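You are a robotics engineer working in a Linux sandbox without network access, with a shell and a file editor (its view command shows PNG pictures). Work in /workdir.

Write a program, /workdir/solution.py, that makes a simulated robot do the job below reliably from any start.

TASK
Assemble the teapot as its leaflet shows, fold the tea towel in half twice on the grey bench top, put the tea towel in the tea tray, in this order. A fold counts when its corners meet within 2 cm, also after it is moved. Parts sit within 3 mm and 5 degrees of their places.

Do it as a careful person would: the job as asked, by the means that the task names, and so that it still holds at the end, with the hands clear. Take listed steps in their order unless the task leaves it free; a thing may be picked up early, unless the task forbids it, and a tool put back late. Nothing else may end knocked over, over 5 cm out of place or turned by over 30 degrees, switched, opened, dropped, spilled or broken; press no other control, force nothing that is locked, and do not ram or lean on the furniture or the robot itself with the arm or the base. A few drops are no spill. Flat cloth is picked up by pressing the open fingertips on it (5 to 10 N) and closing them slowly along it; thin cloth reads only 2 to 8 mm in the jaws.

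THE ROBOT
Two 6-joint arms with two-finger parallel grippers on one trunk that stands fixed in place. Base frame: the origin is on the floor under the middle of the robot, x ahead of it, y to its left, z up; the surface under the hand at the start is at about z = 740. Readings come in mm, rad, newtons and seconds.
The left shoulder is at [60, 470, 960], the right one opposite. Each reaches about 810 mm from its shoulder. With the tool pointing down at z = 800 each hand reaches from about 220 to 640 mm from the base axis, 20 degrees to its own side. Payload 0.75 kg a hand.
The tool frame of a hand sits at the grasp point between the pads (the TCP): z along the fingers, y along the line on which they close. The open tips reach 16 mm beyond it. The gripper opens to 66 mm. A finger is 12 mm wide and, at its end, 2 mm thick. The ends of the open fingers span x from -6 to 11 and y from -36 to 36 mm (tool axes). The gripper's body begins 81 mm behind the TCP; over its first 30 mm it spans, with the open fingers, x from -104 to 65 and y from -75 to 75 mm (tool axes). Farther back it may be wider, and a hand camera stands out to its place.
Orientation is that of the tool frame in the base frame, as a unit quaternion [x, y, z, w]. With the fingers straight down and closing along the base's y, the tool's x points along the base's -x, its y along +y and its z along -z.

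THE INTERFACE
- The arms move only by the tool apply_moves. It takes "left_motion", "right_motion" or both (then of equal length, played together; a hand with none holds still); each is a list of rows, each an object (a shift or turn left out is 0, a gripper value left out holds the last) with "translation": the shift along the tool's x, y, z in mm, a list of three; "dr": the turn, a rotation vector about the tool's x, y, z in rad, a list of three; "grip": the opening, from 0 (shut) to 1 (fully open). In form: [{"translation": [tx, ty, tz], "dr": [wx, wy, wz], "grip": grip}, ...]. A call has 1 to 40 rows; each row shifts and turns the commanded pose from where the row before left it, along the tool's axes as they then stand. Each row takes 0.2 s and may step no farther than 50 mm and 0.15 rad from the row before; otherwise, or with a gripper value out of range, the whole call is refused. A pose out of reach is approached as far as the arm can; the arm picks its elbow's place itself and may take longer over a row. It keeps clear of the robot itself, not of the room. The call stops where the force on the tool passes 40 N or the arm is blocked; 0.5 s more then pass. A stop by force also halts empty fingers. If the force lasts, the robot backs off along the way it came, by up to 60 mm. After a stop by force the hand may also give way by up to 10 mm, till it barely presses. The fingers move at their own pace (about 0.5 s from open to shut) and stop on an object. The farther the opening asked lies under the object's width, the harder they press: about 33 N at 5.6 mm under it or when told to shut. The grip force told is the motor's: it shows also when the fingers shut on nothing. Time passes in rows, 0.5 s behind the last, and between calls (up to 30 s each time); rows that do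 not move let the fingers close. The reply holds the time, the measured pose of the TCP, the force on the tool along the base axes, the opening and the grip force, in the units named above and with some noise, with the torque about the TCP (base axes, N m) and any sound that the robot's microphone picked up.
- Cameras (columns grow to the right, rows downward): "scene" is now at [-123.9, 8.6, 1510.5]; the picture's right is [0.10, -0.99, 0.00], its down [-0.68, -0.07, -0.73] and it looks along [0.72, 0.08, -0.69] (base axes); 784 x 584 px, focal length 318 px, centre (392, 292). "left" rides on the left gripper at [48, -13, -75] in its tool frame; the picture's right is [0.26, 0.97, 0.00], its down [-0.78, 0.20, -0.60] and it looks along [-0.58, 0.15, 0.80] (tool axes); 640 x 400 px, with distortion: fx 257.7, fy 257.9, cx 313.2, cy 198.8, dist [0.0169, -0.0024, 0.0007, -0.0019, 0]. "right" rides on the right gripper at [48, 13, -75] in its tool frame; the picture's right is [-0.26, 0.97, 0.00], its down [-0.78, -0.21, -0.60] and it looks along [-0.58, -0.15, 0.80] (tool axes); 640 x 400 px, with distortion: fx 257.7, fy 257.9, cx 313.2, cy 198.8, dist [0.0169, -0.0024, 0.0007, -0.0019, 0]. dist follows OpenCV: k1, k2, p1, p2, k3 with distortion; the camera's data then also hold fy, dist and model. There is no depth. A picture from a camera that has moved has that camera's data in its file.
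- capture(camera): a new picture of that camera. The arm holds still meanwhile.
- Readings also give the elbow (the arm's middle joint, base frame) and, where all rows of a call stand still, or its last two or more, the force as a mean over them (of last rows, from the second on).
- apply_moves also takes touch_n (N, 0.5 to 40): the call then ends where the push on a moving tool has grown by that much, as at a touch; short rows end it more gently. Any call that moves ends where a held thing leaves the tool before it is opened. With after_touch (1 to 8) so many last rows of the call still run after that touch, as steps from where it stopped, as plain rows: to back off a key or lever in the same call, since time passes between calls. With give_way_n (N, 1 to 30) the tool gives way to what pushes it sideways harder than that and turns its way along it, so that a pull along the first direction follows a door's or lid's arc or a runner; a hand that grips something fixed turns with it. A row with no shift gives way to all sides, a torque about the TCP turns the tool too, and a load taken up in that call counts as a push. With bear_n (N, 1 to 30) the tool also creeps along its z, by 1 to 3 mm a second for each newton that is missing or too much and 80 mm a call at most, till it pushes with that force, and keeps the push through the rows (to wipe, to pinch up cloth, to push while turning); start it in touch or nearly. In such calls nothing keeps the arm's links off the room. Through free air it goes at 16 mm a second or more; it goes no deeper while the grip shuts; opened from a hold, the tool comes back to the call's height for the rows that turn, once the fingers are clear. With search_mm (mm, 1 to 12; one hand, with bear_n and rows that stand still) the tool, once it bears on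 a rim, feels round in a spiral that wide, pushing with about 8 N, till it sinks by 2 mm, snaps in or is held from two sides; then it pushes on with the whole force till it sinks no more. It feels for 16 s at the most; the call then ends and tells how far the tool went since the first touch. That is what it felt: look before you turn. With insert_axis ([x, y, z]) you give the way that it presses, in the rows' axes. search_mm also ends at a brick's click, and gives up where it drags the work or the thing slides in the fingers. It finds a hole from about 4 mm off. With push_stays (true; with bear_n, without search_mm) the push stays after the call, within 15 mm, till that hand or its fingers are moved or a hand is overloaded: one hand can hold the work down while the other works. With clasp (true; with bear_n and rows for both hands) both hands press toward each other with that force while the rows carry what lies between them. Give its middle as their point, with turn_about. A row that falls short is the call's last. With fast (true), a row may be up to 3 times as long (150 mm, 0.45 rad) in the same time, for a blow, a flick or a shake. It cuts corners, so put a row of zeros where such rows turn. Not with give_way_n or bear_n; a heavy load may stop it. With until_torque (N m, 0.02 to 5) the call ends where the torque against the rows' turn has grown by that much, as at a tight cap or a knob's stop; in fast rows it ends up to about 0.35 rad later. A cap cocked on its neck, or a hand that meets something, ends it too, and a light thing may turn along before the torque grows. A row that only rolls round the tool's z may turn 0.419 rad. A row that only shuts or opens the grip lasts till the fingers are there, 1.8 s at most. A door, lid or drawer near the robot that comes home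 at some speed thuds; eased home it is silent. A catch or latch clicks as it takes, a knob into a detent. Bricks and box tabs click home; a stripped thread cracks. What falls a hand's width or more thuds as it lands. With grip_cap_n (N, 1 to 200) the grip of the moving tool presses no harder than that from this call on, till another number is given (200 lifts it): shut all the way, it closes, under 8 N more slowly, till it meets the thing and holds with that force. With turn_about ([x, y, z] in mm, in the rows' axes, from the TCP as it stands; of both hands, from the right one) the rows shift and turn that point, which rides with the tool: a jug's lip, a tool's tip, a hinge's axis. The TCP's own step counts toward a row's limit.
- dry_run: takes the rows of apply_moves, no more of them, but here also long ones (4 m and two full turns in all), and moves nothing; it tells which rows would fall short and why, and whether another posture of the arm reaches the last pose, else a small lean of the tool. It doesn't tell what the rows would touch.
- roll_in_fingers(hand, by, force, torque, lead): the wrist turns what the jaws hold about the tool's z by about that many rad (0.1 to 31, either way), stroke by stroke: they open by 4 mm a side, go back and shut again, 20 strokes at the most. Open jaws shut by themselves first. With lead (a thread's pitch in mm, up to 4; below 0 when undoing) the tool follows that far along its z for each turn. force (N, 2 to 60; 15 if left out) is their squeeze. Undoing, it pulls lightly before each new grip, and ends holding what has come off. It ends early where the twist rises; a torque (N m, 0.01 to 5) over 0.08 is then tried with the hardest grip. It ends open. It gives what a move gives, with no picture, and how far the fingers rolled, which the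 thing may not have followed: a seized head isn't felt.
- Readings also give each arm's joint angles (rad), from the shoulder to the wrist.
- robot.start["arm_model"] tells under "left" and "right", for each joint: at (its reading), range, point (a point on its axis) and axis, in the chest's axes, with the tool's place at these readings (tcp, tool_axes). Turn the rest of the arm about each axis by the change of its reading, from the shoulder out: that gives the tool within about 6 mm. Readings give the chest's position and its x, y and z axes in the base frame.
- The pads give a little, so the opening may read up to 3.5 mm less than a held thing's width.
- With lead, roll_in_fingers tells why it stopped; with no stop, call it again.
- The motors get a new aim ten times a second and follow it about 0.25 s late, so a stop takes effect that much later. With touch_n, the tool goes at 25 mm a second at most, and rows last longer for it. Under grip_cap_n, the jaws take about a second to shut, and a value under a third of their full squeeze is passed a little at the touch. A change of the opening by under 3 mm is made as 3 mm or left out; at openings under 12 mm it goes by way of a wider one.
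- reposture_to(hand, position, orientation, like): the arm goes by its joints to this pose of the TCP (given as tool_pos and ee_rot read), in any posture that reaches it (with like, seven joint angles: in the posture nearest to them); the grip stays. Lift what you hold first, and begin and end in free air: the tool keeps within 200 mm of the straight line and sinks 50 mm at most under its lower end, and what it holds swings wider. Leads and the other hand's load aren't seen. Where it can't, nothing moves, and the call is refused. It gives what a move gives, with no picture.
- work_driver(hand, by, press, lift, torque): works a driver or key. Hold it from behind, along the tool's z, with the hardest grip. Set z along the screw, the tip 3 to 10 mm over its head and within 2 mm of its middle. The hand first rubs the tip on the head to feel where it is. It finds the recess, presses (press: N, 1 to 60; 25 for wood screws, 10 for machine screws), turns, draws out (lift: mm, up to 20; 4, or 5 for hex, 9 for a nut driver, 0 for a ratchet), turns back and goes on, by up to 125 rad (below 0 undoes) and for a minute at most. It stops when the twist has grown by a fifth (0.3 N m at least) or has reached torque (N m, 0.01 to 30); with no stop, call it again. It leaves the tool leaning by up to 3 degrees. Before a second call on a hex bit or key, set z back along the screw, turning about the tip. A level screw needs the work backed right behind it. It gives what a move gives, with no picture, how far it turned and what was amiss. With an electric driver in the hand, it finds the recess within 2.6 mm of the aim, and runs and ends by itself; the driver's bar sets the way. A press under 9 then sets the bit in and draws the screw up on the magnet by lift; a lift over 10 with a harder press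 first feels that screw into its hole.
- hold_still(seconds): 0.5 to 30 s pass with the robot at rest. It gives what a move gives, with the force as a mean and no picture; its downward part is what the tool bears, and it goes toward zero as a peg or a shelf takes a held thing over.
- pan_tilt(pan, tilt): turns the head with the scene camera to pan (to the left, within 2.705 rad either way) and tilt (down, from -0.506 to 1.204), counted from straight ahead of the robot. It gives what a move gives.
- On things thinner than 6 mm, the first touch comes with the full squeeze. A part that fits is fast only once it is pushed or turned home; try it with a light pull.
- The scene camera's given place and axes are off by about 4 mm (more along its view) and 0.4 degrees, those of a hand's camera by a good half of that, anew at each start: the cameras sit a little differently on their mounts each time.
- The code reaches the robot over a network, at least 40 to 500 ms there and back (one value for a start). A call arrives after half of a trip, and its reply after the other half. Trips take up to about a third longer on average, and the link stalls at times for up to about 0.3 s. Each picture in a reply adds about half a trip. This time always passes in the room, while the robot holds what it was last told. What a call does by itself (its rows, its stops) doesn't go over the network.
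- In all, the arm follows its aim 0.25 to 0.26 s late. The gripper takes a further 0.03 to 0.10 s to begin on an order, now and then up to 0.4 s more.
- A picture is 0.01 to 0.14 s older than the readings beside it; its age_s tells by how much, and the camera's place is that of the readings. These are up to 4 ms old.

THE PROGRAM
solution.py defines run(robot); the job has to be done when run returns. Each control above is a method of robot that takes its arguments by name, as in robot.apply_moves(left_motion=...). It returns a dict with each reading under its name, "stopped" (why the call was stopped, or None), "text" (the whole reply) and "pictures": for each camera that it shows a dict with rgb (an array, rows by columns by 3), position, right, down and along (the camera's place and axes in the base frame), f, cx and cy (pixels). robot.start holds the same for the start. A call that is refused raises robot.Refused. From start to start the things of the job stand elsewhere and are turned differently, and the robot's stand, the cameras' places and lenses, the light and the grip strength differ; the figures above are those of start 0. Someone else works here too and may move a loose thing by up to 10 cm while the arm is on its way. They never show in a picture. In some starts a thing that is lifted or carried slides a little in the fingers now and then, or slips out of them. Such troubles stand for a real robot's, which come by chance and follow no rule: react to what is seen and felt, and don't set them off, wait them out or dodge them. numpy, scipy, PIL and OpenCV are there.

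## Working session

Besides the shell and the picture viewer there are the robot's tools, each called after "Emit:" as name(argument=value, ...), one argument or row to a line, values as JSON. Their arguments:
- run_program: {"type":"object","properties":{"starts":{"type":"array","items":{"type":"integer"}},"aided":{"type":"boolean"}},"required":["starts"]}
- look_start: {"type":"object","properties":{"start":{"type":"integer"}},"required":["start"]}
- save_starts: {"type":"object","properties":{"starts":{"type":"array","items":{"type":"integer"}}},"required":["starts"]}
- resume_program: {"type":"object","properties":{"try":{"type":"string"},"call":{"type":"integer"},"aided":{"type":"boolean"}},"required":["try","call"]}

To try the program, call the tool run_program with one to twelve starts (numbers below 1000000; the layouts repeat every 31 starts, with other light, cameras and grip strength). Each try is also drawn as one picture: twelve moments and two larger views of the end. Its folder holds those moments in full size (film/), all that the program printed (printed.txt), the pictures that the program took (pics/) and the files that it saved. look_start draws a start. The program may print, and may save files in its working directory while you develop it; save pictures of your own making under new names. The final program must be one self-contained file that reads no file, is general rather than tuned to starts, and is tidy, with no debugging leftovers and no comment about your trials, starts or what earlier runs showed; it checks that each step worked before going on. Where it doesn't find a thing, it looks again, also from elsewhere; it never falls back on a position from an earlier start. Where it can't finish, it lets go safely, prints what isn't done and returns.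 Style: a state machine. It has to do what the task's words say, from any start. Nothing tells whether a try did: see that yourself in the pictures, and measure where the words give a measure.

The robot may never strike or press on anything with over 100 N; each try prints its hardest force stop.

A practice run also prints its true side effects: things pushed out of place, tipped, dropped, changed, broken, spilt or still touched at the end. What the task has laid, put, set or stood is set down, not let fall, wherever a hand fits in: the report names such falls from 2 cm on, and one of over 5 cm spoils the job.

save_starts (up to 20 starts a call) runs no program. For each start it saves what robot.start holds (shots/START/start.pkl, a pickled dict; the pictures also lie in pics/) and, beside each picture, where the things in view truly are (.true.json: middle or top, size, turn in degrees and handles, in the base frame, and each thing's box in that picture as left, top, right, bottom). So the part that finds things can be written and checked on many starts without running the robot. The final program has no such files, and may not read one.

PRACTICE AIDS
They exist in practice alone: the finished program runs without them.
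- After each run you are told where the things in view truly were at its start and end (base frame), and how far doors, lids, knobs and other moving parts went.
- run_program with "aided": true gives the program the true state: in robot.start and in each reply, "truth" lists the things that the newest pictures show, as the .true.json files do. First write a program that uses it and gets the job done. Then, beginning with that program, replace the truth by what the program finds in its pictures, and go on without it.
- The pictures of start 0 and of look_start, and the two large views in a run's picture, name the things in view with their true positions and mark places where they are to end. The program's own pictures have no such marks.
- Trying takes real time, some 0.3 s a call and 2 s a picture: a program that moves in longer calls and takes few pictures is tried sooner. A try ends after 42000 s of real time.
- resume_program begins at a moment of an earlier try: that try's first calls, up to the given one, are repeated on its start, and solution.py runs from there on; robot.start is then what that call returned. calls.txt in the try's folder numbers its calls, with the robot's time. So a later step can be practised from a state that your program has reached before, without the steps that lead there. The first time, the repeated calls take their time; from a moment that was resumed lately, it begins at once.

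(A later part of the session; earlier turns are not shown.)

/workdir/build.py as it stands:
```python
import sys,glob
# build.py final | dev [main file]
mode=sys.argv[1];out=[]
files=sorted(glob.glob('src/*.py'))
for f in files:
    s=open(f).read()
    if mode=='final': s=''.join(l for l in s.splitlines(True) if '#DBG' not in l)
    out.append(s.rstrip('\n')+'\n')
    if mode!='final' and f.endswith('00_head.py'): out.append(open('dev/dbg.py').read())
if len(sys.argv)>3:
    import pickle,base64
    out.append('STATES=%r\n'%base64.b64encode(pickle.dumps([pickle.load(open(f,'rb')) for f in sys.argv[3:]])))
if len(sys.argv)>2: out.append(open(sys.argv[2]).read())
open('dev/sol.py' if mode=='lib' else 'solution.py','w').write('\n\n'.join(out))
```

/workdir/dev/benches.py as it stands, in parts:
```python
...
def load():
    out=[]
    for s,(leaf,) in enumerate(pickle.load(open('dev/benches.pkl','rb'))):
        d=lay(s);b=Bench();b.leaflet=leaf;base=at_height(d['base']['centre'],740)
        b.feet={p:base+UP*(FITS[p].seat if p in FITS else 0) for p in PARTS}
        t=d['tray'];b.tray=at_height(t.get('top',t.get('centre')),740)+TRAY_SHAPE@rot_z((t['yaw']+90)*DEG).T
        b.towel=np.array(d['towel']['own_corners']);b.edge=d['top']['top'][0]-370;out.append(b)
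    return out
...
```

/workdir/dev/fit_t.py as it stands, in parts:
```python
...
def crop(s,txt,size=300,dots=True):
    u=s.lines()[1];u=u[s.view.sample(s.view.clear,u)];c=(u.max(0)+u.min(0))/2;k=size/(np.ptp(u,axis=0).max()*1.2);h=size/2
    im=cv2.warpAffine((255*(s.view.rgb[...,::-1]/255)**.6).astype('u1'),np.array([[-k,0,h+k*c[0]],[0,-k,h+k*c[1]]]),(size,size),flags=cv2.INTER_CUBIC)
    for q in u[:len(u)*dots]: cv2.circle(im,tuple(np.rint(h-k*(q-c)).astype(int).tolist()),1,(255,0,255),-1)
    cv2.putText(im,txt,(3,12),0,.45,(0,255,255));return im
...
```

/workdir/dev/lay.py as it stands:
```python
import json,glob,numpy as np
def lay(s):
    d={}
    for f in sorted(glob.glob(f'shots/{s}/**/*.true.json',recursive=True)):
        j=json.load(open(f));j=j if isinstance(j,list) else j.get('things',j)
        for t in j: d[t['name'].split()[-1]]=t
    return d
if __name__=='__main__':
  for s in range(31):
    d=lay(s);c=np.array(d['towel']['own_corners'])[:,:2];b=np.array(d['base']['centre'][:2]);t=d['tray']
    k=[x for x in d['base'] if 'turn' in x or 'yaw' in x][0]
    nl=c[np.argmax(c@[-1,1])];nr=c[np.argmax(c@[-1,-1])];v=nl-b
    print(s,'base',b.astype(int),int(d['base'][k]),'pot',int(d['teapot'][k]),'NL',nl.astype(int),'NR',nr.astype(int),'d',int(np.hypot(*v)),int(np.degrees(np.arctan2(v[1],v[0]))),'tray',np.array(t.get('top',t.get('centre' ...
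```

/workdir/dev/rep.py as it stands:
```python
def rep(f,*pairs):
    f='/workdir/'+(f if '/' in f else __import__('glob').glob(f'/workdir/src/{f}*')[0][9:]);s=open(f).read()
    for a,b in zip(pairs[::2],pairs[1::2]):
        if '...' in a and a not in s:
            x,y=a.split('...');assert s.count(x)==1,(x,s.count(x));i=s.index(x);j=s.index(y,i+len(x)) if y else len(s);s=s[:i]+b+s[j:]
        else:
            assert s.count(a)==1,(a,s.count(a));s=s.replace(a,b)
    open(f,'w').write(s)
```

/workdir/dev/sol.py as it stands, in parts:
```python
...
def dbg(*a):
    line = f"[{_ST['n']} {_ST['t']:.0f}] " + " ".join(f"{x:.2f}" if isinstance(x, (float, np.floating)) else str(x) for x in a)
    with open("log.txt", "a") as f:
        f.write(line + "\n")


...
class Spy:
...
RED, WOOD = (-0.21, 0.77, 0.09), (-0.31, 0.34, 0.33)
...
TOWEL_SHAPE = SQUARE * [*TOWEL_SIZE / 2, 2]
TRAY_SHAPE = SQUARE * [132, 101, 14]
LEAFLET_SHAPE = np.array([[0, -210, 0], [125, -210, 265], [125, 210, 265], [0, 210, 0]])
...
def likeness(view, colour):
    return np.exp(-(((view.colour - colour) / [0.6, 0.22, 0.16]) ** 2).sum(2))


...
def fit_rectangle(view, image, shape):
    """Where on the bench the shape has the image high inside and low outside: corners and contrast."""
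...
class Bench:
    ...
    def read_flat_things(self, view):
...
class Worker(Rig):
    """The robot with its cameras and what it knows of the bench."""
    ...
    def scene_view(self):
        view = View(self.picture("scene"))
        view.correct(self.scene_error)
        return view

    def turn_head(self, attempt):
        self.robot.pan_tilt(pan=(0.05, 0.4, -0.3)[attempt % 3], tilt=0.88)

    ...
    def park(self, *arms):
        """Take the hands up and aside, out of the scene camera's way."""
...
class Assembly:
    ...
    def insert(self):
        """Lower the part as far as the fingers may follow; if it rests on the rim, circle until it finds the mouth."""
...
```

View /tmp/m.png

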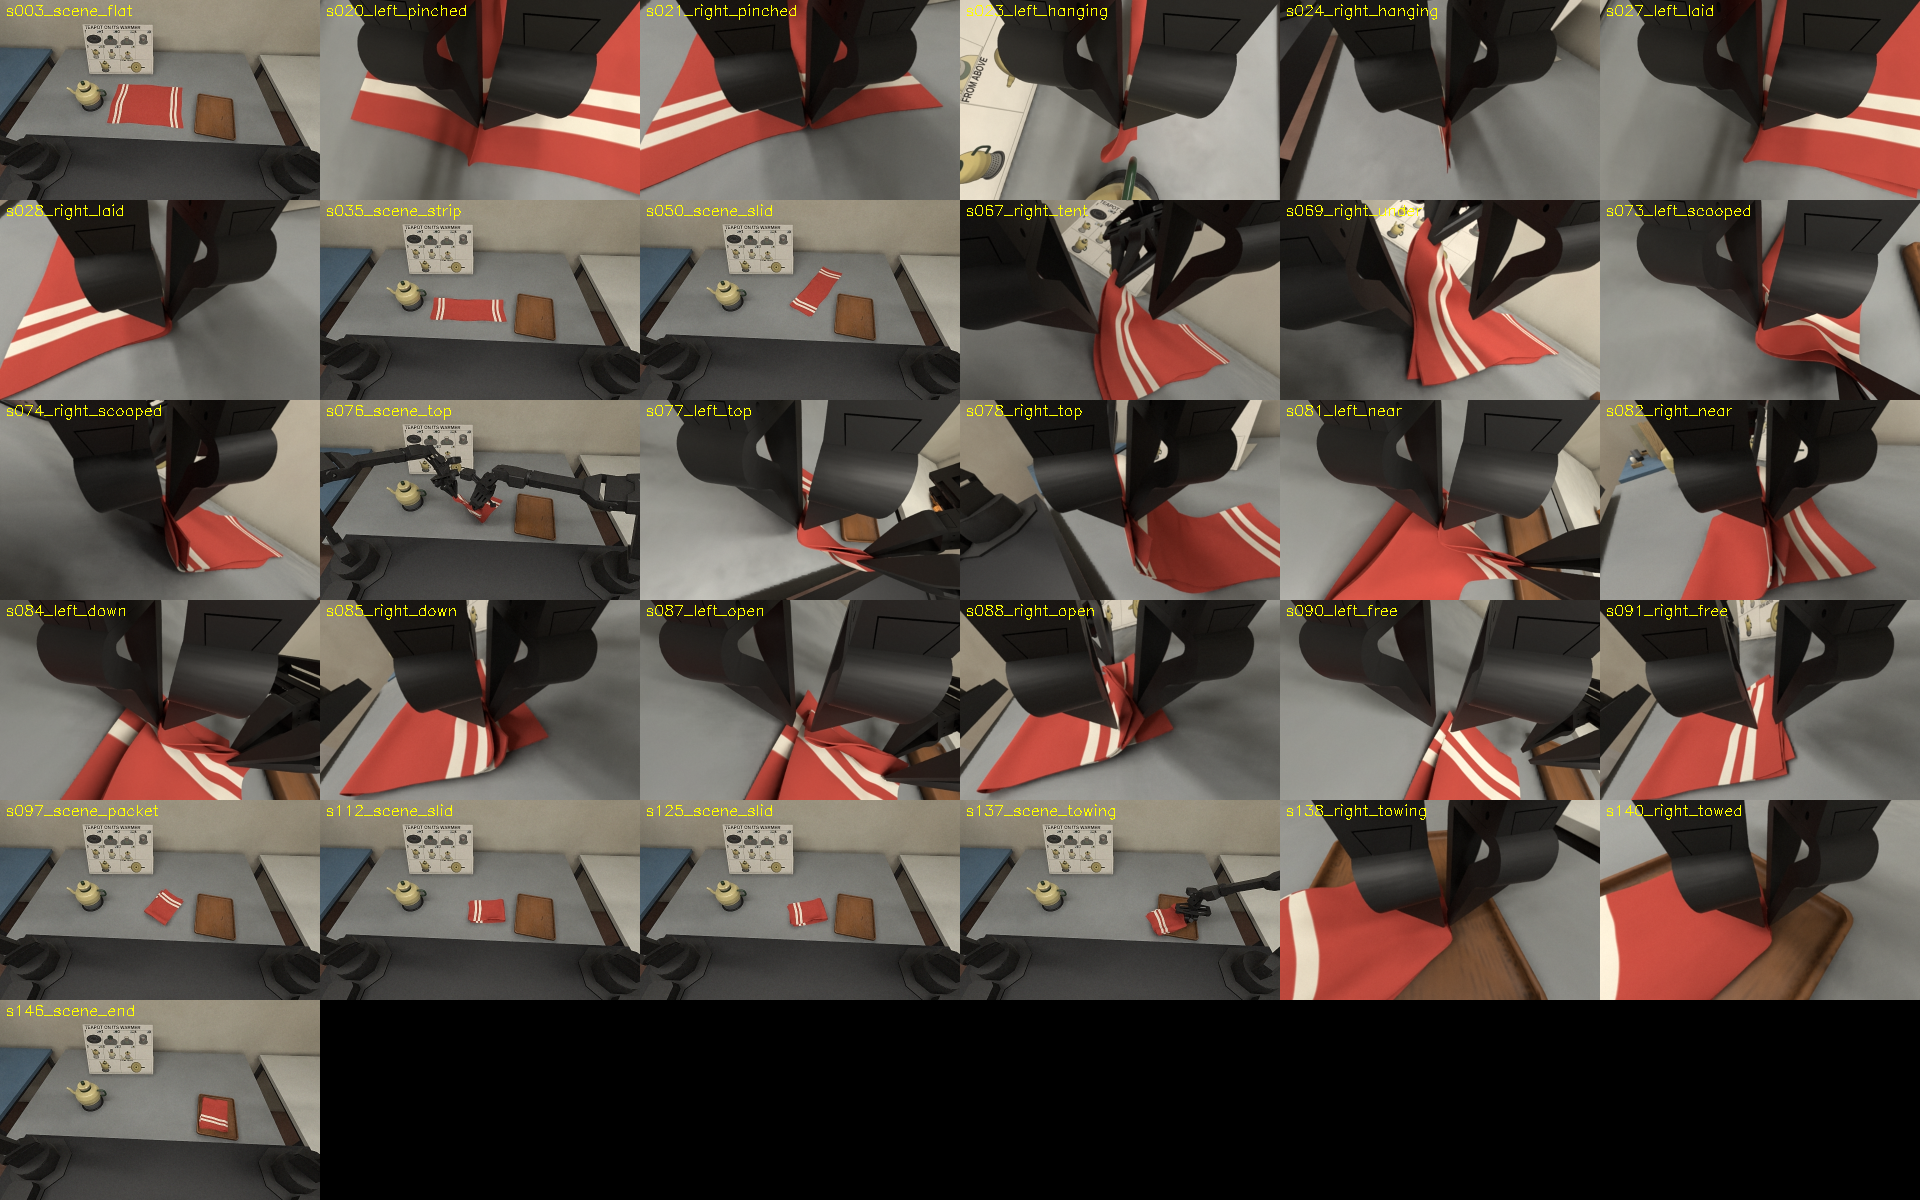

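```bash
cd /workdir && d=runs/048_start25; python -c "
from PIL import Image
a=[Image.open('$d/'+n) for n in ('s084_left_down.png','s085_right_down.png','s090_left_free.png','s091_right_free.png')]
s=[Image.open('$d/'+n).crop(b).resize((640,400),Image.LANCZOS) for n,b in (('s097_scene_packet.png',(300,240,500,365)),('s146_scene_end.png',(410,270,650,420)))]
m=Image.new('RGB',(1920,800))
for i,x in enumerate([a[0],a[1],s[0],a[2],a[3],s[1]]): m.paste(x,(i%3*640,i//3*400))
m.save('/tmp/m.png')"; cat src/75_assembly.py src/60_grasp.py
```

```text
# ---------------------------------------------------------------- assembling the teapot

class Assembly:
    """Puts the teapot together on its base, part by part."""

    def __init__(self, worker):
        self.worker, self.bench = worker, worker.bench
        self.built = [BASE]
        self.arm = self.hold = self.goal = self.axes = None

    @property
    def part(self):
        return PARTS[len(self.built)]

    @property
    def builder(self):
        return min(self.worker.arms, key=lambda arm: length(arm.shoulder - self.bench.feet[BASE]))

    @property
    def seat(self):
        fit = FITS[self.part]
        # The play in the seat is used to keep the stack over the middle of the base.
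        socket, base = self.bench.feet[fit.socket], self.bench.feet[BASE]
        off = at_height(socket - base, 0)
        return at_height(socket - off * min(0.8 / (length(off) + 1e-6), 1), base[2] + fit.seat)

    @property
    def landmark(self):
        """The part by which the stack is best recognised."""
        return [part for part in self.built if part.radius > 40][-1]

    def sighting(self, view, part, reach, screens=None):
        poses = self.bench.poses
        return Sighting(view, part, poses[part], {**poses, **(screens or {})}).search(reach)

    def shift_stack(self, foot):
        shift = at_height(foot - self.bench.feet[self.landmark], 0)
        self.bench.feet.update({part: self.bench.feet[part] + shift for part in self.built})

    def look_around(self, attempt):
        """Find the stack and the loose parts anew with the scene camera."""
        worker, feet = self.worker, self.bench.feet
        worker.park(*worker.arms)
        worker.turn_head(attempt)
        scene = worker.scene_view()
        for part in [self.landmark] + PARTS[len(self.built):]:
            seen = self.sighting(scene, part, 3).refine()
            if seen.merit < GOOD_MATCH:
                seen = scan(scene, part)
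            dbg("around", part.name, seen.merit, seen.foot, dbg_true(part))  #DBG
            if seen.merit < GOOD_MATCH:
                raise StepFailed(f"the {part.name} is not to be seen")
            if part is self.landmark:
                self.shift_stack(seen.foot)
            else:
                feet[part] = Sighting(scene, part, (self.bench.on_top(seen.foot), UPRIGHT)).search(3).refine().foot
        self.bench.handle = handle_bearing(scene, feet[TEAPOT])
        self.bench.read_flat_things(scene)

    def holds(self, arm, start, end, onto):
        """The cost and the tool axes at both ends for taking the part from one place to another."""
        part, bench = self.part, self.bench
        around, beside = bench.obstacles(part, *(onto if start[2] > BENCH + 4 else [])), bench.obstacles(part, *onto)
        best = np.inf, None, None
        for lean in LEANS:
            if 2 * lean / DEG > best[0]:
                break
            across = bench.handle + np.array([90, -90]) * DEG if part is TEAPOT else None
            cost, pick = best_hold(arm, part, start, lean, around, across)
            if pick is not None:
                if part is TEAPOT:
                    across = bearing(-pick[:, 0]) - bench.handle + np.array([-120, -135]) * DEG
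                more, place = best_hold(arm, part, end, lean, beside, across)
                if cost + more < best[0]:
                    best = cost + more, pick, place
        return best

    def plan(self):
        """Choose the arm and the hold: straight to the seat, or else to a spot where the builder takes over."""
        bench, foot = self.bench, self.bench.feet[self.part]
        self.arm, self.goal = self.builder, None
        cost, *self.axes = self.holds(self.arm, foot, self.seat, self.built)
        if cost < 100:
            return
        spots = [spot for spot in bench.open_spots(80, self.part) if abs(spot[1]) < 250]
        spots.sort(key=lambda spot: abs(length((spot - self.builder.shoulder)[:2]) - 520) + 0.1 * spot[0])
        giver = min(self.worker.arms, key=lambda arm: length(arm.shoulder - foot))
        for spot in spots:
            first, *axes = self.holds(giver, foot, spot, [])
            if first < cost and self.holds(self.builder, spot, self.seat, self.built)[0] < min(cost, 120):
                self.arm, self.goal, self.axes = giver, spot, axes
                return
        if cost == np.inf:
            raise StepFailed(f"no hand can take the {self.part.name} to its place")

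    def unseated_poses(self):
        """The ways in which the part may rest on the rim of its seat: level, or with one side sunk in."""
        depth = min(FITS[self.part].depth, 9)
        angle = depth / (2 * self.part.section[1, 0])
        return [(self.seat + depth * UP, UPRIGHT),
                *((self.seat + depth / 2 * UP, rot(angle * direction(k * 45 * DEG))) for k in range(8))]

    def find_part(self, reach):
        """The part as the hand's camera sees it, where it should be."""
        foot, view = self.bench.feet[self.part], self.worker.hand_view(self.arm)
        guesses = [((foot, UPRIGHT), 1)]
        if length((foot - self.seat)[:2]) < 20:
            guesses = [((self.seat, UPRIGHT), 1)] + [(pose, 0.9) for pose in self.unseated_poses()]
        seen = likeliest(view, self.part, guesses, reach, 25, self.bench.poses)
        dbg("seen", self.part.name, seen.merit, seen.foot, seen.tilt / DEG, dbg_true(self.part))  #DBG
        if seen.merit < (FAIR_MATCH if length(seen.foot - foot) < 8 else GOOD_MATCH):
            raise StepFailed(f"the {self.part.name} is not where it was")
        self.bench.feet[self.part] = seen.foot
        return seen

    def holding(self):
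        return self.hold is not None and self.arm.opening > max(FITS[self.part].width - 6, 1.0)

    def check_hold(self):
        """See that the part is in the fingers, and how far it has slid or swung in them."""
        if not self.holding():
            raise StepFailed(f"the {self.part.name} is not in the fingers")
        view = self.worker.hand_view(self.arm)
        seen, axes = as_held(view, self.part, self.hold), view.tool[1]
        dbg("hold", self.part.name, self.arm.opening, seen.merit, seen.foot, seen.tilt / DEG, (seen.foot - view.tool[0]) @ axes - self.hold[0], dbg_true(self.part))  #DBG
        if seen.merit > FAIR_MATCH:
            self.hold = (seen.foot - view.tool[0]) @ axes, axes.T @ seen.axes
        return seen

    def pick(self):
        worker, arm, part, fit = self.worker, self.arm, self.part, FITS[self.part]
        dbg("plan", part.name, arm.side, self.goal, [(round(bearing(-a[:, 0]) / DEG), round(np.arccos(-a[2, 2]) / DEG)) for a in self.axes])  #DBG
        worker.park(*(other for other in worker.arms if other is not arm))
        worker.grip([arm], MAX_OPENING, grip_cap_n=fit.squeeze)
        worker.travel(arm, vantage(grasp_pose(arm, part, self.bench.feet[part], self.axes[0])))
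        seen = self.find_part(30)
        grasp = grasp_pose(arm, part, seen.foot + fit.tips * (seen.axes[:, 2] - UP), self.axes[0])
        worker.grip([arm], fit.gap)
        worker.move(arm, raised(grasp, 25), raised(grasp, 15), step=12)
        worker.settle(arm, raised(grasp, 14), 1.5, 4)
        worker.settle(arm, grasp, 1.2, 4)
        worker.grip([arm], *np.linspace(fit.gap, fit.width, 4)[1:], 0, grip_cap_n=fit.squeeze)
        point, axes = arm.pose
        foot = (seen.foot - point) @ axes
        swing = np.cross(UP, seen.axes[:, 2]) @ axes[:, 1]
        self.hold = np.array([foot[0], -arm.sign * fit.aside, foot[2]]), rot_y(swing) @ axes.T
        worker.shift(arm, (14 + fit.depth * (seen.foot[2] > BENCH + 4)) * UP, step=6)
        self.check_hold()

    def holding_at(self, foot):
        """The pose that has the held part upright with its foot at this point."""
        axes = self.axes[1]
        axes = rot(np.cross(axes @ self.hold[1][:, 2], UP)) @ axes
        return foot - axes @ self.hold[0], axes

    def carry_to(self, pose):
        load = self.hold[0] + surface(self.part, self.bench.handle) @ self.hold[1].T
        self.worker.travel(self.arm, pose, self.part, load, step=20)

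    def carry(self):
        """Take the part over its seat, and see on the way whether the stack still stands where it did."""
        arm, fit = self.arm, FITS[self.part]
        above = raised(self.holding_at(self.seat), fit.depth + 20)
        back, aside = unit(at_height(above[1][:, 0], 0)), above[1][:, 1]
        obstacles = self.bench.obstacles(self.part)
        shifts = [30 * back + 30 * UP, 150 * back, 110 * aside + 40 * UP, -110 * aside + 40 * UP, 200 * back + 80 * UP]
        for shift in shifts[self.part is TEAPOT:]:
            pose = above[0] + shift, above[1]
            if arm.reaches(pose) and room(arm, pose, arm.opening, obstacles) > 15:
                self.carry_to(pose)
                held = self.check_hold()
                seen = self.sighting(held.view, self.landmark, 30, {self.part: (held.foot, held.axes)}).refine()
                dbg("stack?", seen.merit, seen.share, seen.foot - self.bench.feet[self.landmark])  #DBG
                if seen.merit > 0.35:
                    if length(seen.foot - self.bench.feet[self.landmark]) > 3 or fit.socket is BASE:
                        self.shift_stack(seen.foot)
                    self.carry_to(raised(self.holding_at(self.seat), fit.depth + 20))
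                    return
        raise StepFailed(f"the {self.landmark.name} is not where it was")

    def release(self, foot):
        worker, arm, fit = self.worker, self.arm, FITS[self.part]
        worker.grip([arm], fit.width + 4, min(fit.width + 14, MAX_OPENING))
        self.hold, self.bench.feet[self.part] = None, foot
        point, axes = arm.pose
        worker.shift(arm, 25 * UP, step=6)
        worker.grip([arm], MAX_OPENING)
        worker.move(arm, vantage((point + fit.aside * (0.5 * UP - arm.sign * axes[:, 1]), axes)))

    def set_down(self):
        """Stand the part on the spot where the other hand takes it over."""
        self.carry_to(raised(self.holding_at(self.goal), 18))
        self.check_hold()
        self.worker.move(self.arm, self.holding_at(self.goal), step=4)
        self.release(self.goal)

    def insert(self):
        """Lower the part as far as the fingers may follow; if it rests on the rim, circle until it finds the mouth."""
        worker, arm, fit = self.worker, self.arm, FITS[self.part]
        for radius in (1.5, 3.0):
            self.check_hold()
            point, axes = home = self.holding_at(self.seat)
            lowest = max(self.seat[2] + fit.depth - tips_of(home)[2] + 6 * abs(axes[2, 0]), 0)
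            inside = max(fit.depth - 7, lowest)
            worker.settle(arm, raised(home, fit.depth + 3), 1.0, 5)
            worker.move(arm, raised(home, inside), step=2)
            dbg("lowered", arm.pose[0] - home[0] - inside * UP, inside, arm.force)  #DBG
            if arm.pose[0][2] - point[2] > inside + 2:
                worker.follow({arm: [(point + radius * min(4 - 4 * t, 1) * direction(6 * np.pi * t) + inside * UP, axes)
                                     for t in np.linspace(0, 1, 22)]})
                dbg("circled", arm.pose[0] - home[0] - inside * UP, arm.force)  #DBG
            if arm.pose[0][2] - point[2] < inside + 2.5:
                if inside > lowest:
                    worker.move(arm, raised(home, lowest), step=5)
                return self.release(self.seat)
            if radius > 2 and arm.pose[0][2] - point[2] < 14:
                return self.release(self.seat)
            worker.move(arm, raised(home, fit.depth + 8), step=4)
        raise StepFailed(f"the {self.part.name} does not go into its seat")

    def check_seat(self):
        """Whether the part sits level in its seat; if so, it counts as built."""
        part, seen = self.part, self.find_part(14)
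        if part is TEAPOT:
            self.bench.handle += bearing(self.axes[1][:, 0]) - bearing(self.axes[0][:, 0])
        dbg("SEATED", part.name, seen.merit, seen.foot - self.seat, seen.tilt / DEG, dbg_true(part), dbg_true(FITS[part].socket))  #DBG
        if seen.tilt > 2.5 * DEG or abs(seen.foot[2] - self.seat[2]) > 2 or length(seen.foot - self.seat) > 5:
            return False
        self.bench.feet[part] = at_height(seen.foot, self.seat[2])
        self.built.append(part)
        return True
# ---------------------------------------------------------------- holding the parts

# tips: height of the fingertips' lower corners on the part; aside: their distance from its axis; width: what they close on;
# gap: their opening beforehand; squeeze in N; seat: height of its foot in the finished teapot;
# depth: how far it sinks into its seat; socket: the part that takes it.
Fit = namedtuple("Fit", "tips aside width gap squeeze seat depth socket")
FITS = {DISH: Fit(2.0, 0, 48.0, 64, 25, 6.0, 5, BASE),
        TEALIGHT: Fit(4.0, 0, 38.0, 54, 20, 10.0, 9, DISH),
        RING: Fit(27.0, 47.3, 3.4, 26, 25, 6.0, 7, BASE),
        TEAPOT: Fit(81.0, 0, 57.8, 66, 200, 45.0, 6, RING),
        STRAINER: Fit(53.0, 0, 58.0, 66, 20, 82.0, 55, TEAPOT),
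        LID: Fit(16.0, 0, 17.4, 40, 20, 141.0, 8, STRAINER)}
LEANS = np.arange(0, 51, 5) * DEG


def grasp_pose(arm, part, foot, axes):
    fit = FITS[part]
    return tips_at(foot + (fit.tips + 6 * abs(axes[2, 0])) * UP + arm.sign * fit.aside * axes[:, 1], axes)


def vantage(pose):
    """The pose from which the hand's camera sees well what the hand would hold at the given pose."""
    point, axes = pose
    return point - 50 * axes[:, 2] + 20 * unit(at_height(axes[:, 0], 0)), axes


def best_hold(arm, part, foot, lean, obstacles, headings=None):
    """The handiest tool axes for a part at a place, with their cost; that is infinite if none will do."""
    straight = bearing(foot - arm.shoulder)
    best = np.inf, None
    for heading in straight + np.arange(-135, 136, 15) * DEG if headings is None else headings:
        pose = grasp_pose(arm, part, foot, tool_axes(heading, lean))
        poses = pose, vantage(pose), raised(pose, FITS[part].depth + 20)
        if all(map(arm.reaches, poses)):
            gap = min(room(arm, each, FITS[part].gap, obstacles) for each in poses[:2])
            cost = (lean + 0.2 * abs(wrap(heading - straight))) / DEG + 3 * max(20 - gap, 0)
            if gap > 4 and cost < best[0]:
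                best = cost, pose[1]
    return best
```

View /tmp/m.png

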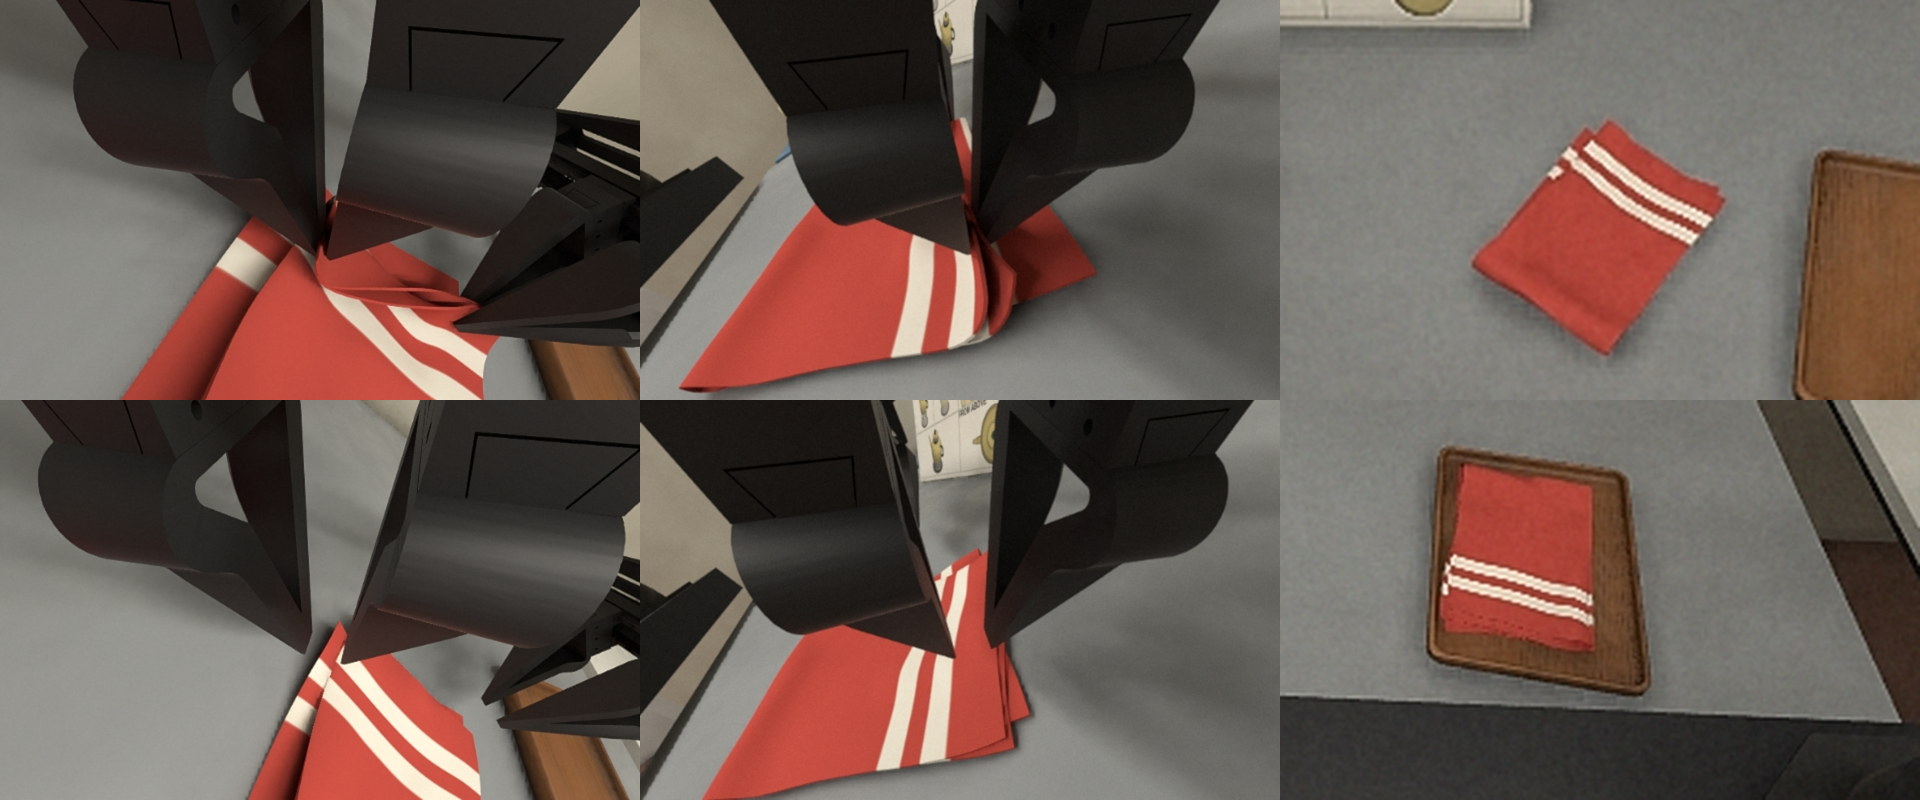

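```bash
cd /workdir && cat dev/benches.py dev/plot.py; ls shots/0 shots/0/pics; python -c "
import json
for s in (0,3,4):
    d=json.load(open(f'shots/{s}/pics/000_scene.true.json'));d=d if isinstance(d,list) else d['things']
    print([t for t in d if 'leaf' in t['name'] or 'tray' in t['name']])"; grep -h FAILED runs/014_*/log.txt
```

```text
import sys;sys.path.insert(0,'dev')
import sol;from sol import *
import plot;from plot import lay,px,draw,sheet,rect
sol.dbg=lambda *a:None
def load():
    out=[]
    for s,(leaf,) in enumerate(pickle.load(open('dev/benches.pkl','rb'))):
        d=lay(s);b=Bench();b.leaflet=leaf;base=at_height(d['base']['centre'],740)
        b.feet={p:base+UP*(FITS[p].seat if p in FITS else 0) for p in PARTS}
        t=d['tray'];b.tray=at_height(t.get('top',t.get('centre')),740)+TRAY_SHAPE@rot_z((t['yaw']+90)*DEG).T
        b.towel=np.array(d['towel']['own_corners']);b.edge=d['top']['top'][0]-370;out.append(b)
    return out
def pic(s,b):
    im=draw(s);cv2.polylines(im,[px(b.leaflet)],1,(200,0,200));return im
if __name__=='__main__':
    L=[]
    for s in range(31):
        v=View(pickle.load(open(f'shots/{s}/start.pkl','rb'))['pictures']['scene']);b=Bench();b.read_flat_things(v);L.append((b.leaflet,));print(s,None if b.leaflet is None else b.leaflet[[0,3],:2].ravel())
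    pickle.dump(L,open('dev/benches.pkl','wb'))
    sheet([pic(s,b) for s,b in enumerate(load()) if b.leaflet is not None],'/tmp/p.png')
import sys;sys.path.insert(0,'dev')
from lay import *
import cv2
def rect(c,size,yaw):
    a=np.radians(yaw);R=np.array([[np.cos(a),-np.sin(a)],[np.sin(a),np.cos(a)]])
    return np.array(c[:2])+(np.array([[-1,-1],[1,-1],[1,1],[-1,1]])*np.array(size[:2])/2)@R.T
S=0.24
def px(p): p=np.array(p,float)[...,:2];return np.stack([(620-p[...,1])*S,(1000-p[...,0])*S],-1).round().astype(np.int32)
def draw(s):
    d=lay(s);im=np.full((215,300,3),255,np.uint8)
    cv2.polylines(im,[px(rect(d['top']['top'],d['top']['size'],d['top']['yaw']))],1,(150,150,150))
    cv2.polylines(im,[px(rect(d['tray'].get('top',d['tray'].get('centre')),[200,260],d['tray']['yaw']))],1,(0,100,180))
    cv2.polylines(im,[px(d['towel']['own_corners'])],1,(0,0,255))
    cv2.circle(im,tuple(px(d['base']['centre']).tolist()),int(62*S),(0,150,0))
    if 'leaflet' in d: l=d['leaflet'];cv2.polylines(im,[px(rect(l['centre'],[420,125],l['yaw']))],1,(255,0,0))
    cv2.line(im,tuple(px([172,700]).tolist()),tuple(px([172,-700]).tolist()),(0,0,0));cv2.line(im,tuple(px([172,0]).tolist()),tuple(px([1000,0]).tolist()),(220,220,220))
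    cv2.putText(im,str(s),(3,15),0,.5,(0,0,0));return im
def sheet(ims,f,n=6):
    ims=ims+[ims[0]*0]*(-len(ims)%n);cv2.imwrite(f,np.vstack([np.hstack(ims[i:i+n]) for i in range(0,len(ims),n)]))
if __name__=='__main__':
    sheet([draw(s) for s in range(31)],'/tmp/p.png')
    for s in range(31):
        d=lay(s);c=np.array(d['towel']['own_corners']);print(s,d.get('leaflet',{}).get('centre'),d['top']['top'][:2],np.linalg.norm(c-np.roll(c,-1,0),axis=1).round(),d['towel']['top_z'])
shots/0:
pics
start.pkl

shots/0/pics:
000_left.json
000_left.png
000_left.true.json
000_right.json
000_right.png
000_right.true.json
000_scene.json
000_scene.png
000_scene.true.json
[{'name': 'tray', 'top': [435.0, -213.0, 746.0], 'size': [188.0, 248.0], 'yaw': -91.0}]
[{'name': 'tray', 'top': [339.0, -379.0, 746.0], 'size': [188.0, 248.0], 'yaw': -92.0}, {'name': 'tea tray', 'centre': [339.0, -379.0, 749.0], 'size': [200.0, 260.0, 18.0], 'yaw': -92.0, 'tilt': 0, 'foot_top_z': [740.0, 758.0], 'box': [517, 243, 598, 330]}]
[{'name': 'tray', 'top': [334.0, -459.0, 746.0], 'size': [188.0, 248.0], 'yaw': -93.0}, {'name': 'tea tray', 'centre': [334.0, -459.0, 749.0], 'size': [200.0, 260.0, 18.0], 'yaw': -93.0, 'tilt': 0, 'foot_top_z': [740.0, 758.0], 'box': [540, 234, 630, 320]}]
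[268 535] FAILED the strainer is not where it was
[274 546] FAILED the strainer is not where it was
[280 557] FAILED the strainer is not where it was
[286 568] FAILED the strainer is not where it was
[292 579] FAILED the strainer is not where it was
[298 590] FAILED the strainer is not where it was
[152 304] FAILED the tealight is not where it was
```

```bash
cd /workdir && cat src/30_parts.py
```

```text
# ---------------------------------------------------------------- the teapot's parts

class Part:
    """A round part, given by its section (radius, height) and recognised by outline and colour.

    creases: corners of the section that show as lines even where they are no silhouette.
    patches: circles (radius, height) on it, each with its colour against the bench.
    """

    def __init__(self, name, section, creases, patches):
        self.name, self.creases, self.patches = name, creases, patches
        self.section = np.array(section, float)
        self.radius, self.height = self.section.max(0)
        solid = np.zeros((420, 280), np.uint8)
        cv2.fillPoly(solid, [np.rint((self.section + [0, 2]) * 4).astype(np.int32)], 1)
        self.solid = cv2.erode(solid, np.ones((3, 3))) > 0

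    def hides(self, points, eye):
        """Which of the points the part hides from the eye, all in its own frame."""
        rays = unit(eye - points)
        first = np.maximum(((UP * self.height / 2 - points) * rays).sum(1) - 70, 1.2)
        spots = points[:, None] + rays[:, None] * (first[:, None] + np.arange(140))[..., None]
        return self.solid[np.clip(spots[..., 2] * 4 + 8.5, 0, 419).astype(int),
                          np.minimum(length(spots[..., :2]) * 4 + 0.5, 279).astype(int)].any(1)

    def outline(self, eye, step):
        """Points on the lines that show from the eye, and points just ahead of them on those lines."""
        far = length(eye[:2]) + 1e-6
        sides = np.roll(self.section, -1, 0) - self.section
        found = []
        for index, (r, z) in enumerate(self.section):
            (dr0, dz0), (dr, dz) = sides[index - 1], sides[index]
            if r == 0:
                continue
            angles = np.linspace(-np.pi, np.pi, int(2 * np.pi * r / step) + 4, endpoint=False)
            below, above = [b * (far * np.cos(angles) - r) > a * (eye[2] - z) for a, b in ((dr0, dz0), (dr, dz))]
            shown = (below != above) & (dr0 * dz > dz0 * dr) | below & above & (index in self.creases)
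            found += [[(r, z, angle), (r, z, angle + 0.01)] for angle in angles[shown]]
            cosine = (r + dr / dz * (eye[2] - z)) / far if dz > 0 else 1
            count = int(np.hypot(dr, dz) / step + 0.5) if abs(cosine) < 0.95 else 0
            found += [[(r + dr * t, z + dz * t, sign * np.arccos(cosine)) for t in ((k + 0.5) / count, (k + 0.6) / count)]
                      for k in range(count) for sign in (1, -1)]
        r, z, angle = np.array(found).T
        points, ahead = np.stack([r * np.cos(angle + bearing(eye)), r * np.sin(angle + bearing(eye)), z], -1)
        shown = ~self.hides(points, eye)
        return points[shown], ahead[shown]

    def swatches(self, eye):
        """Visible points on the patches, and their colours."""
        circle = np.array([direction(angle) for angle in np.arange(12) * 30 * DEG])
        points = np.concatenate([r * circle + z * UP for r, z, _ in self.patches])
        colours = np.repeat([colour for _, _, colour in self.patches], len(circle), axis=0)
        shown = ~self.hides(points, eye)
        return points[shown], colours[shown]


BLACK, STEEL, WHITE = (-0.87, 0.02, 0.0), (-0.35, 0.0, -0.01), (0.38, 0.02, 0.04)
GREEN, CREAM = (-0.83, -0.22, 0.19), (0.19, 0.07, 0.26)
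BASE = Part("warmer base",
            [(0, 0), (59.9, 0), (59.9, 4.5), (58.4, 6), (45, 6), (45, 11.5), (43.5, 13), (41, 13), (41, 6), (28, 6),
             (28, 11), (26, 11), (24.6, 9.5), (24.6, 6), (0, 6)],
            [6, 7, 10, 11], [(55, 6, BLACK), (34, 6, BLACK)])
DISH = Part("candle dish", [(0, 0), (23.9, 0), (23.9, 13), (21.1, 13), (19.6, 11.5), (19.6, 4), (0, 4)],
            [2, 4, 5], [(22.5, 13, GREEN), (12, 4, GREEN)])
TEALIGHT = Part("tealight", [(0, 0), (19, 0), (18.5, 16), (0, 16)], [2], [(11, 16, WHITE)])
RING = Part("warmer ring", [(45.6, 1.5), (47, 0), (48.9, 0), (48.9, 45), (47.1, 45), (45.6, 43.5)],
            [3, 5], [(49, 22, STEEL), (45.5, 30, STEEL)])
TEAPOT = Part("teapot",
              [(0, 0), (45, 0), (45, 6), (51.4, 6), (60.3, 22.9), (61.4, 39.5), (60.8, 50.6), (53.2, 67.5),
               (40, 75.4), (28.9, 80.2), (28.9, 92), (25.9, 92), (25.9, 78.2), (50, 50), (40, 10), (0, 10)],
              [9], [(47, 71.5, CREAM), (57, 60, CREAM)])
STRAINER = Part("strainer",
                [(0, 0), (24.4, 0), (24.4, 55.7), (29, 55.7), (29, 66), (28, 67), (22.4, 67), (21, 65.5), (21, 3),
                 (0, 3)],
                [4, 7], [(24.4, 25, STEEL), (21, 50, BLACK), (29, 61, STEEL)])
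LID = Part("lid",
           [(0, 0), (19, 0), (19, 8), (29.8, 8), (29.8, 10), (25.7, 14), (8.7, 14), (8.7, 28.6), (5.4, 32), (0, 32)],
           [6], [(20, 14, CREAM), (4, 32, GREEN)])
PARTS = [BASE, DISH, TEALIGHT, RING, TEAPOT, STRAINER, LID]
UPRIGHT = np.eye(3)
GOOD_MATCH, FAIR_MATCH = 0.42, 0.27


class Sighting:
    """A part's pose as one picture shows it. screens holds the poses of parts that may hide it."""

    def __init__(self, view, part, pose, screens=None):
        self.view, self.part, self.screens = view, part, screens or {}
        self.eye, self.camera_axes = view.eye, view.axes
        self.foot, self.axes = pose
        self.merit = self.share = 0.0

    @property
    def distance(self):
        return length(self.view.eye - self.foot)

    @property
    def tilt(self):
        return np.arccos(min(self.axes[2, 2], 1))

    def unscreened(self, points):
        shown = np.ones(len(points), bool)
        for part, (foot, axes) in self.screens.items():
            if part is not self.part:
                shown &= ~part.hides((points - foot) @ axes, (self.view.eye - foot) @ axes)
        return shown

    def lines(self):
        """The outline's points, their pixels and the normals there."""
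        step = max(2 * self.distance / self.view.focal[0], self.part.radius / 12)
        outline = self.part.outline((self.view.eye - self.foot) @ self.axes, step)
        points, ahead = self.foot + np.array(outline) @ self.axes.T
        shown = self.unscreened(points)
        pixels = self.view.project(points[shown])
        return points[shown], pixels, normals_of(pixels, self.view.project(ahead[shown]))

    def search(self, reach):
        """Slide the part to where outline and colours match best, within so many pixels."""
        view = self.view
        points, pixels, normals = self.lines()
        swatches, colours = self.part.swatches((view.eye - self.foot) @ self.axes)
        swatches = self.foot + swatches @ self.axes.T
        shown = self.unscreened(swatches)
        if len(points) < 10 or not shown.any():
            self.merit = self.share = 0.0
            return self
        shifts = np.mgrid[-reach:reach + 1, -reach:reach + 1].reshape(2, -1, 1).transpose(1, 2, 0)

        def mean_in_view(values, spots):
            clear = view.sample(view.clear, spots)
            return (values * clear).mean(1) / np.maximum(clear.mean(1), 0.45)

        match = view.sample(view.grain, pixels + shifts) * (normals @ [1, -1j]) ** 2
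        spots = view.project(swatches[shown]) + shifts
        misfit = length((view.sample(view.colour, spots) - colours[shown]) / ([0.7, 0.22, 0.22] if view.arm else [0.4, 0.13, 0.13]))
        merit = mean_in_view(match.real, pixels + shifts) * np.sqrt(mean_in_view(1 / (1 + misfit ** 2), spots))
        best = merit.argmax()
        self.merit, self.share = merit[best], view.sample(view.clear, pixels + shifts[best]).mean()
        if self.merit > 0 and reach:
            middle = points.mean(0)
            self.foot = self.foot + view.cast(view.project(middle) + shifts[best], middle[2]) - middle
        return self

    def refine(self, rise=0.3, tip=0.2 * DEG):
        """Fit the outline to the edges. rise and tip: how far height and tilt may be off."""
        view = self.view
        stiffness = np.diag(1 / np.array([20, 20, rise, tip, tip]) ** 2)
        total = np.zeros(5)
        for reach in (4, 3, 3, 2, 2) if self.distance < 300 else (3, 2, 2, 2):
            points, pixels, normals = self.lines()
            clear = view.sample(view.clear, pixels)
            if clear.sum() < 10:
                break
            gaps, weights = view.nearest_edges(pixels, normals, reach)
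            weights *= clear * 10 / clear.sum() / (1 + (3 * gaps / reach) ** 2)
            pivot = self.foot + self.axes[:, 2] * self.part.height / 2
            motions = [*np.eye(3), *(np.cross(axis, points - pivot) for axis in np.eye(3)[:2])]
            slopes = np.array([((view.project(points + motion / 1000) - pixels) * normals).sum(1) * 1000
                               for motion in motions])
            step = np.linalg.solve(slopes * weights @ slopes.T + stiffness, slopes * weights @ gaps - stiffness @ total)
            total += step
            turn = rot([*step[3:], 0])
            self.foot, self.axes = pivot + step[:3] + turn @ (self.foot - pivot), turn @ self.axes
        return self.search(0)

    def crispness(self):
        """The merit, weighed by how exactly the outline lies on edges."""
        _, pixels, normals = self.lines()
        clear = self.view.sample(self.view.clear, pixels)
        if clear.sum() < 10:
            return 0.0
        gaps, weights = self.view.nearest_edges(pixels, normals, 2)
        return self.merit * (weights / (1 + (2 * gaps) ** 2))[clear].mean()


def likeliest(view, part, guesses, reach, stray, screens=None):
    """The best sighting that grows out of these (pose, odds); stray is how far it may move from its guess."""
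    def score(pose, odds):
        seen = Sighting(view, part, pose, screens).search(reach).refine(0.6, 0.5 * DEG)
        return (seen.crispness() + 0.04) * odds / (1 + (length(seen.foot - pose[0]) / stray) ** 2), seen

    scores = [score(*guess) for guess in guesses]
    dbg("likeliest", [round(100 * s[0]) for s in scores])  #DBG
    return max(scores, key=lambda scored: scored[0])[1]


def as_held(view, part, hold):
    """The part in the fingers, which may have slid down or swung since it lay there as in hold."""
    tips, axes = tips_of(view.tool), view.tool[1]
    guesses = [((tips + axes @ rot_y(swing * DEG) @ (hold[0] - FINGERTIP) - slide * UP, axes @ rot_y(swing * DEG) @ hold[1]),
                (0.7 if slide else 1) * (0.6 if swing else 1))
               for slide in (0, 2.5, 5, 8) for swing in (0, -6, 6, -13, 13)]
    return likeliest(view, part, guesses, 5, 3.0)


def scan(view, part):
    """The best match for a part anywhere on the bench."""
    cells = np.mgrid[230:880:80, -720:900:100, BENCH:BENCH + 1].reshape(3, -1).T
    reaches = (60 * view.focal[0] / np.maximum((cells - view.eye) @ view.axes[:, 2], 300)).astype(int)
    found = [Sighting(view, part, (cell, UPRIGHT)).search(reach)
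             for cell, reach, shown in zip(cells, reaches, view.shows(cells)) if shown]
    found.sort(key=lambda sighting: -sighting.merit)
    return max((sighting.search(2).refine() for sighting in found[:4]), key=lambda sighting: sighting.merit)
```

```bash
cd /workdir && python - <<'E'
import sys;sys.path.insert(0,'dev')
from rep import rep
rep('50','def fit_rectangle(view, image, shape):','def fit_rectangle(view, image, shape, nearest, most_turned):',
'np.mgrid[250:830:30, -720:721:30, -85:90:10]','np.mgrid[nearest:830:30, -720:721:30, -most_turned:most_turned + 1:10]',
'        for name, image, shape in (("towel"...            dbg(name','''        for name, *sought in (("towel", cloth, TOWEL_SHAPE, 250, 85),
                              ("tray", likeness(view, WOOD), TRAY_SHAPE, 250, 85),
                              ("leaflet", paper, LEAFLET_SHAPE, 550, 25)):
            corners, contrast = fit_rectangle(view, *sought)
''')
E
cat > dev/lf.py <<'E'
def run(robot):
    w=Worker(Spy(robot));w.park(*w.arms);w.turn_head(0);w.bench.read_flat_things(w.scene_view());pickle.dump(w.bench.leaflet,open('leaf.pkl','wb'))
E
python build.py dev dev/lf.py
```

```text
(no output)
```

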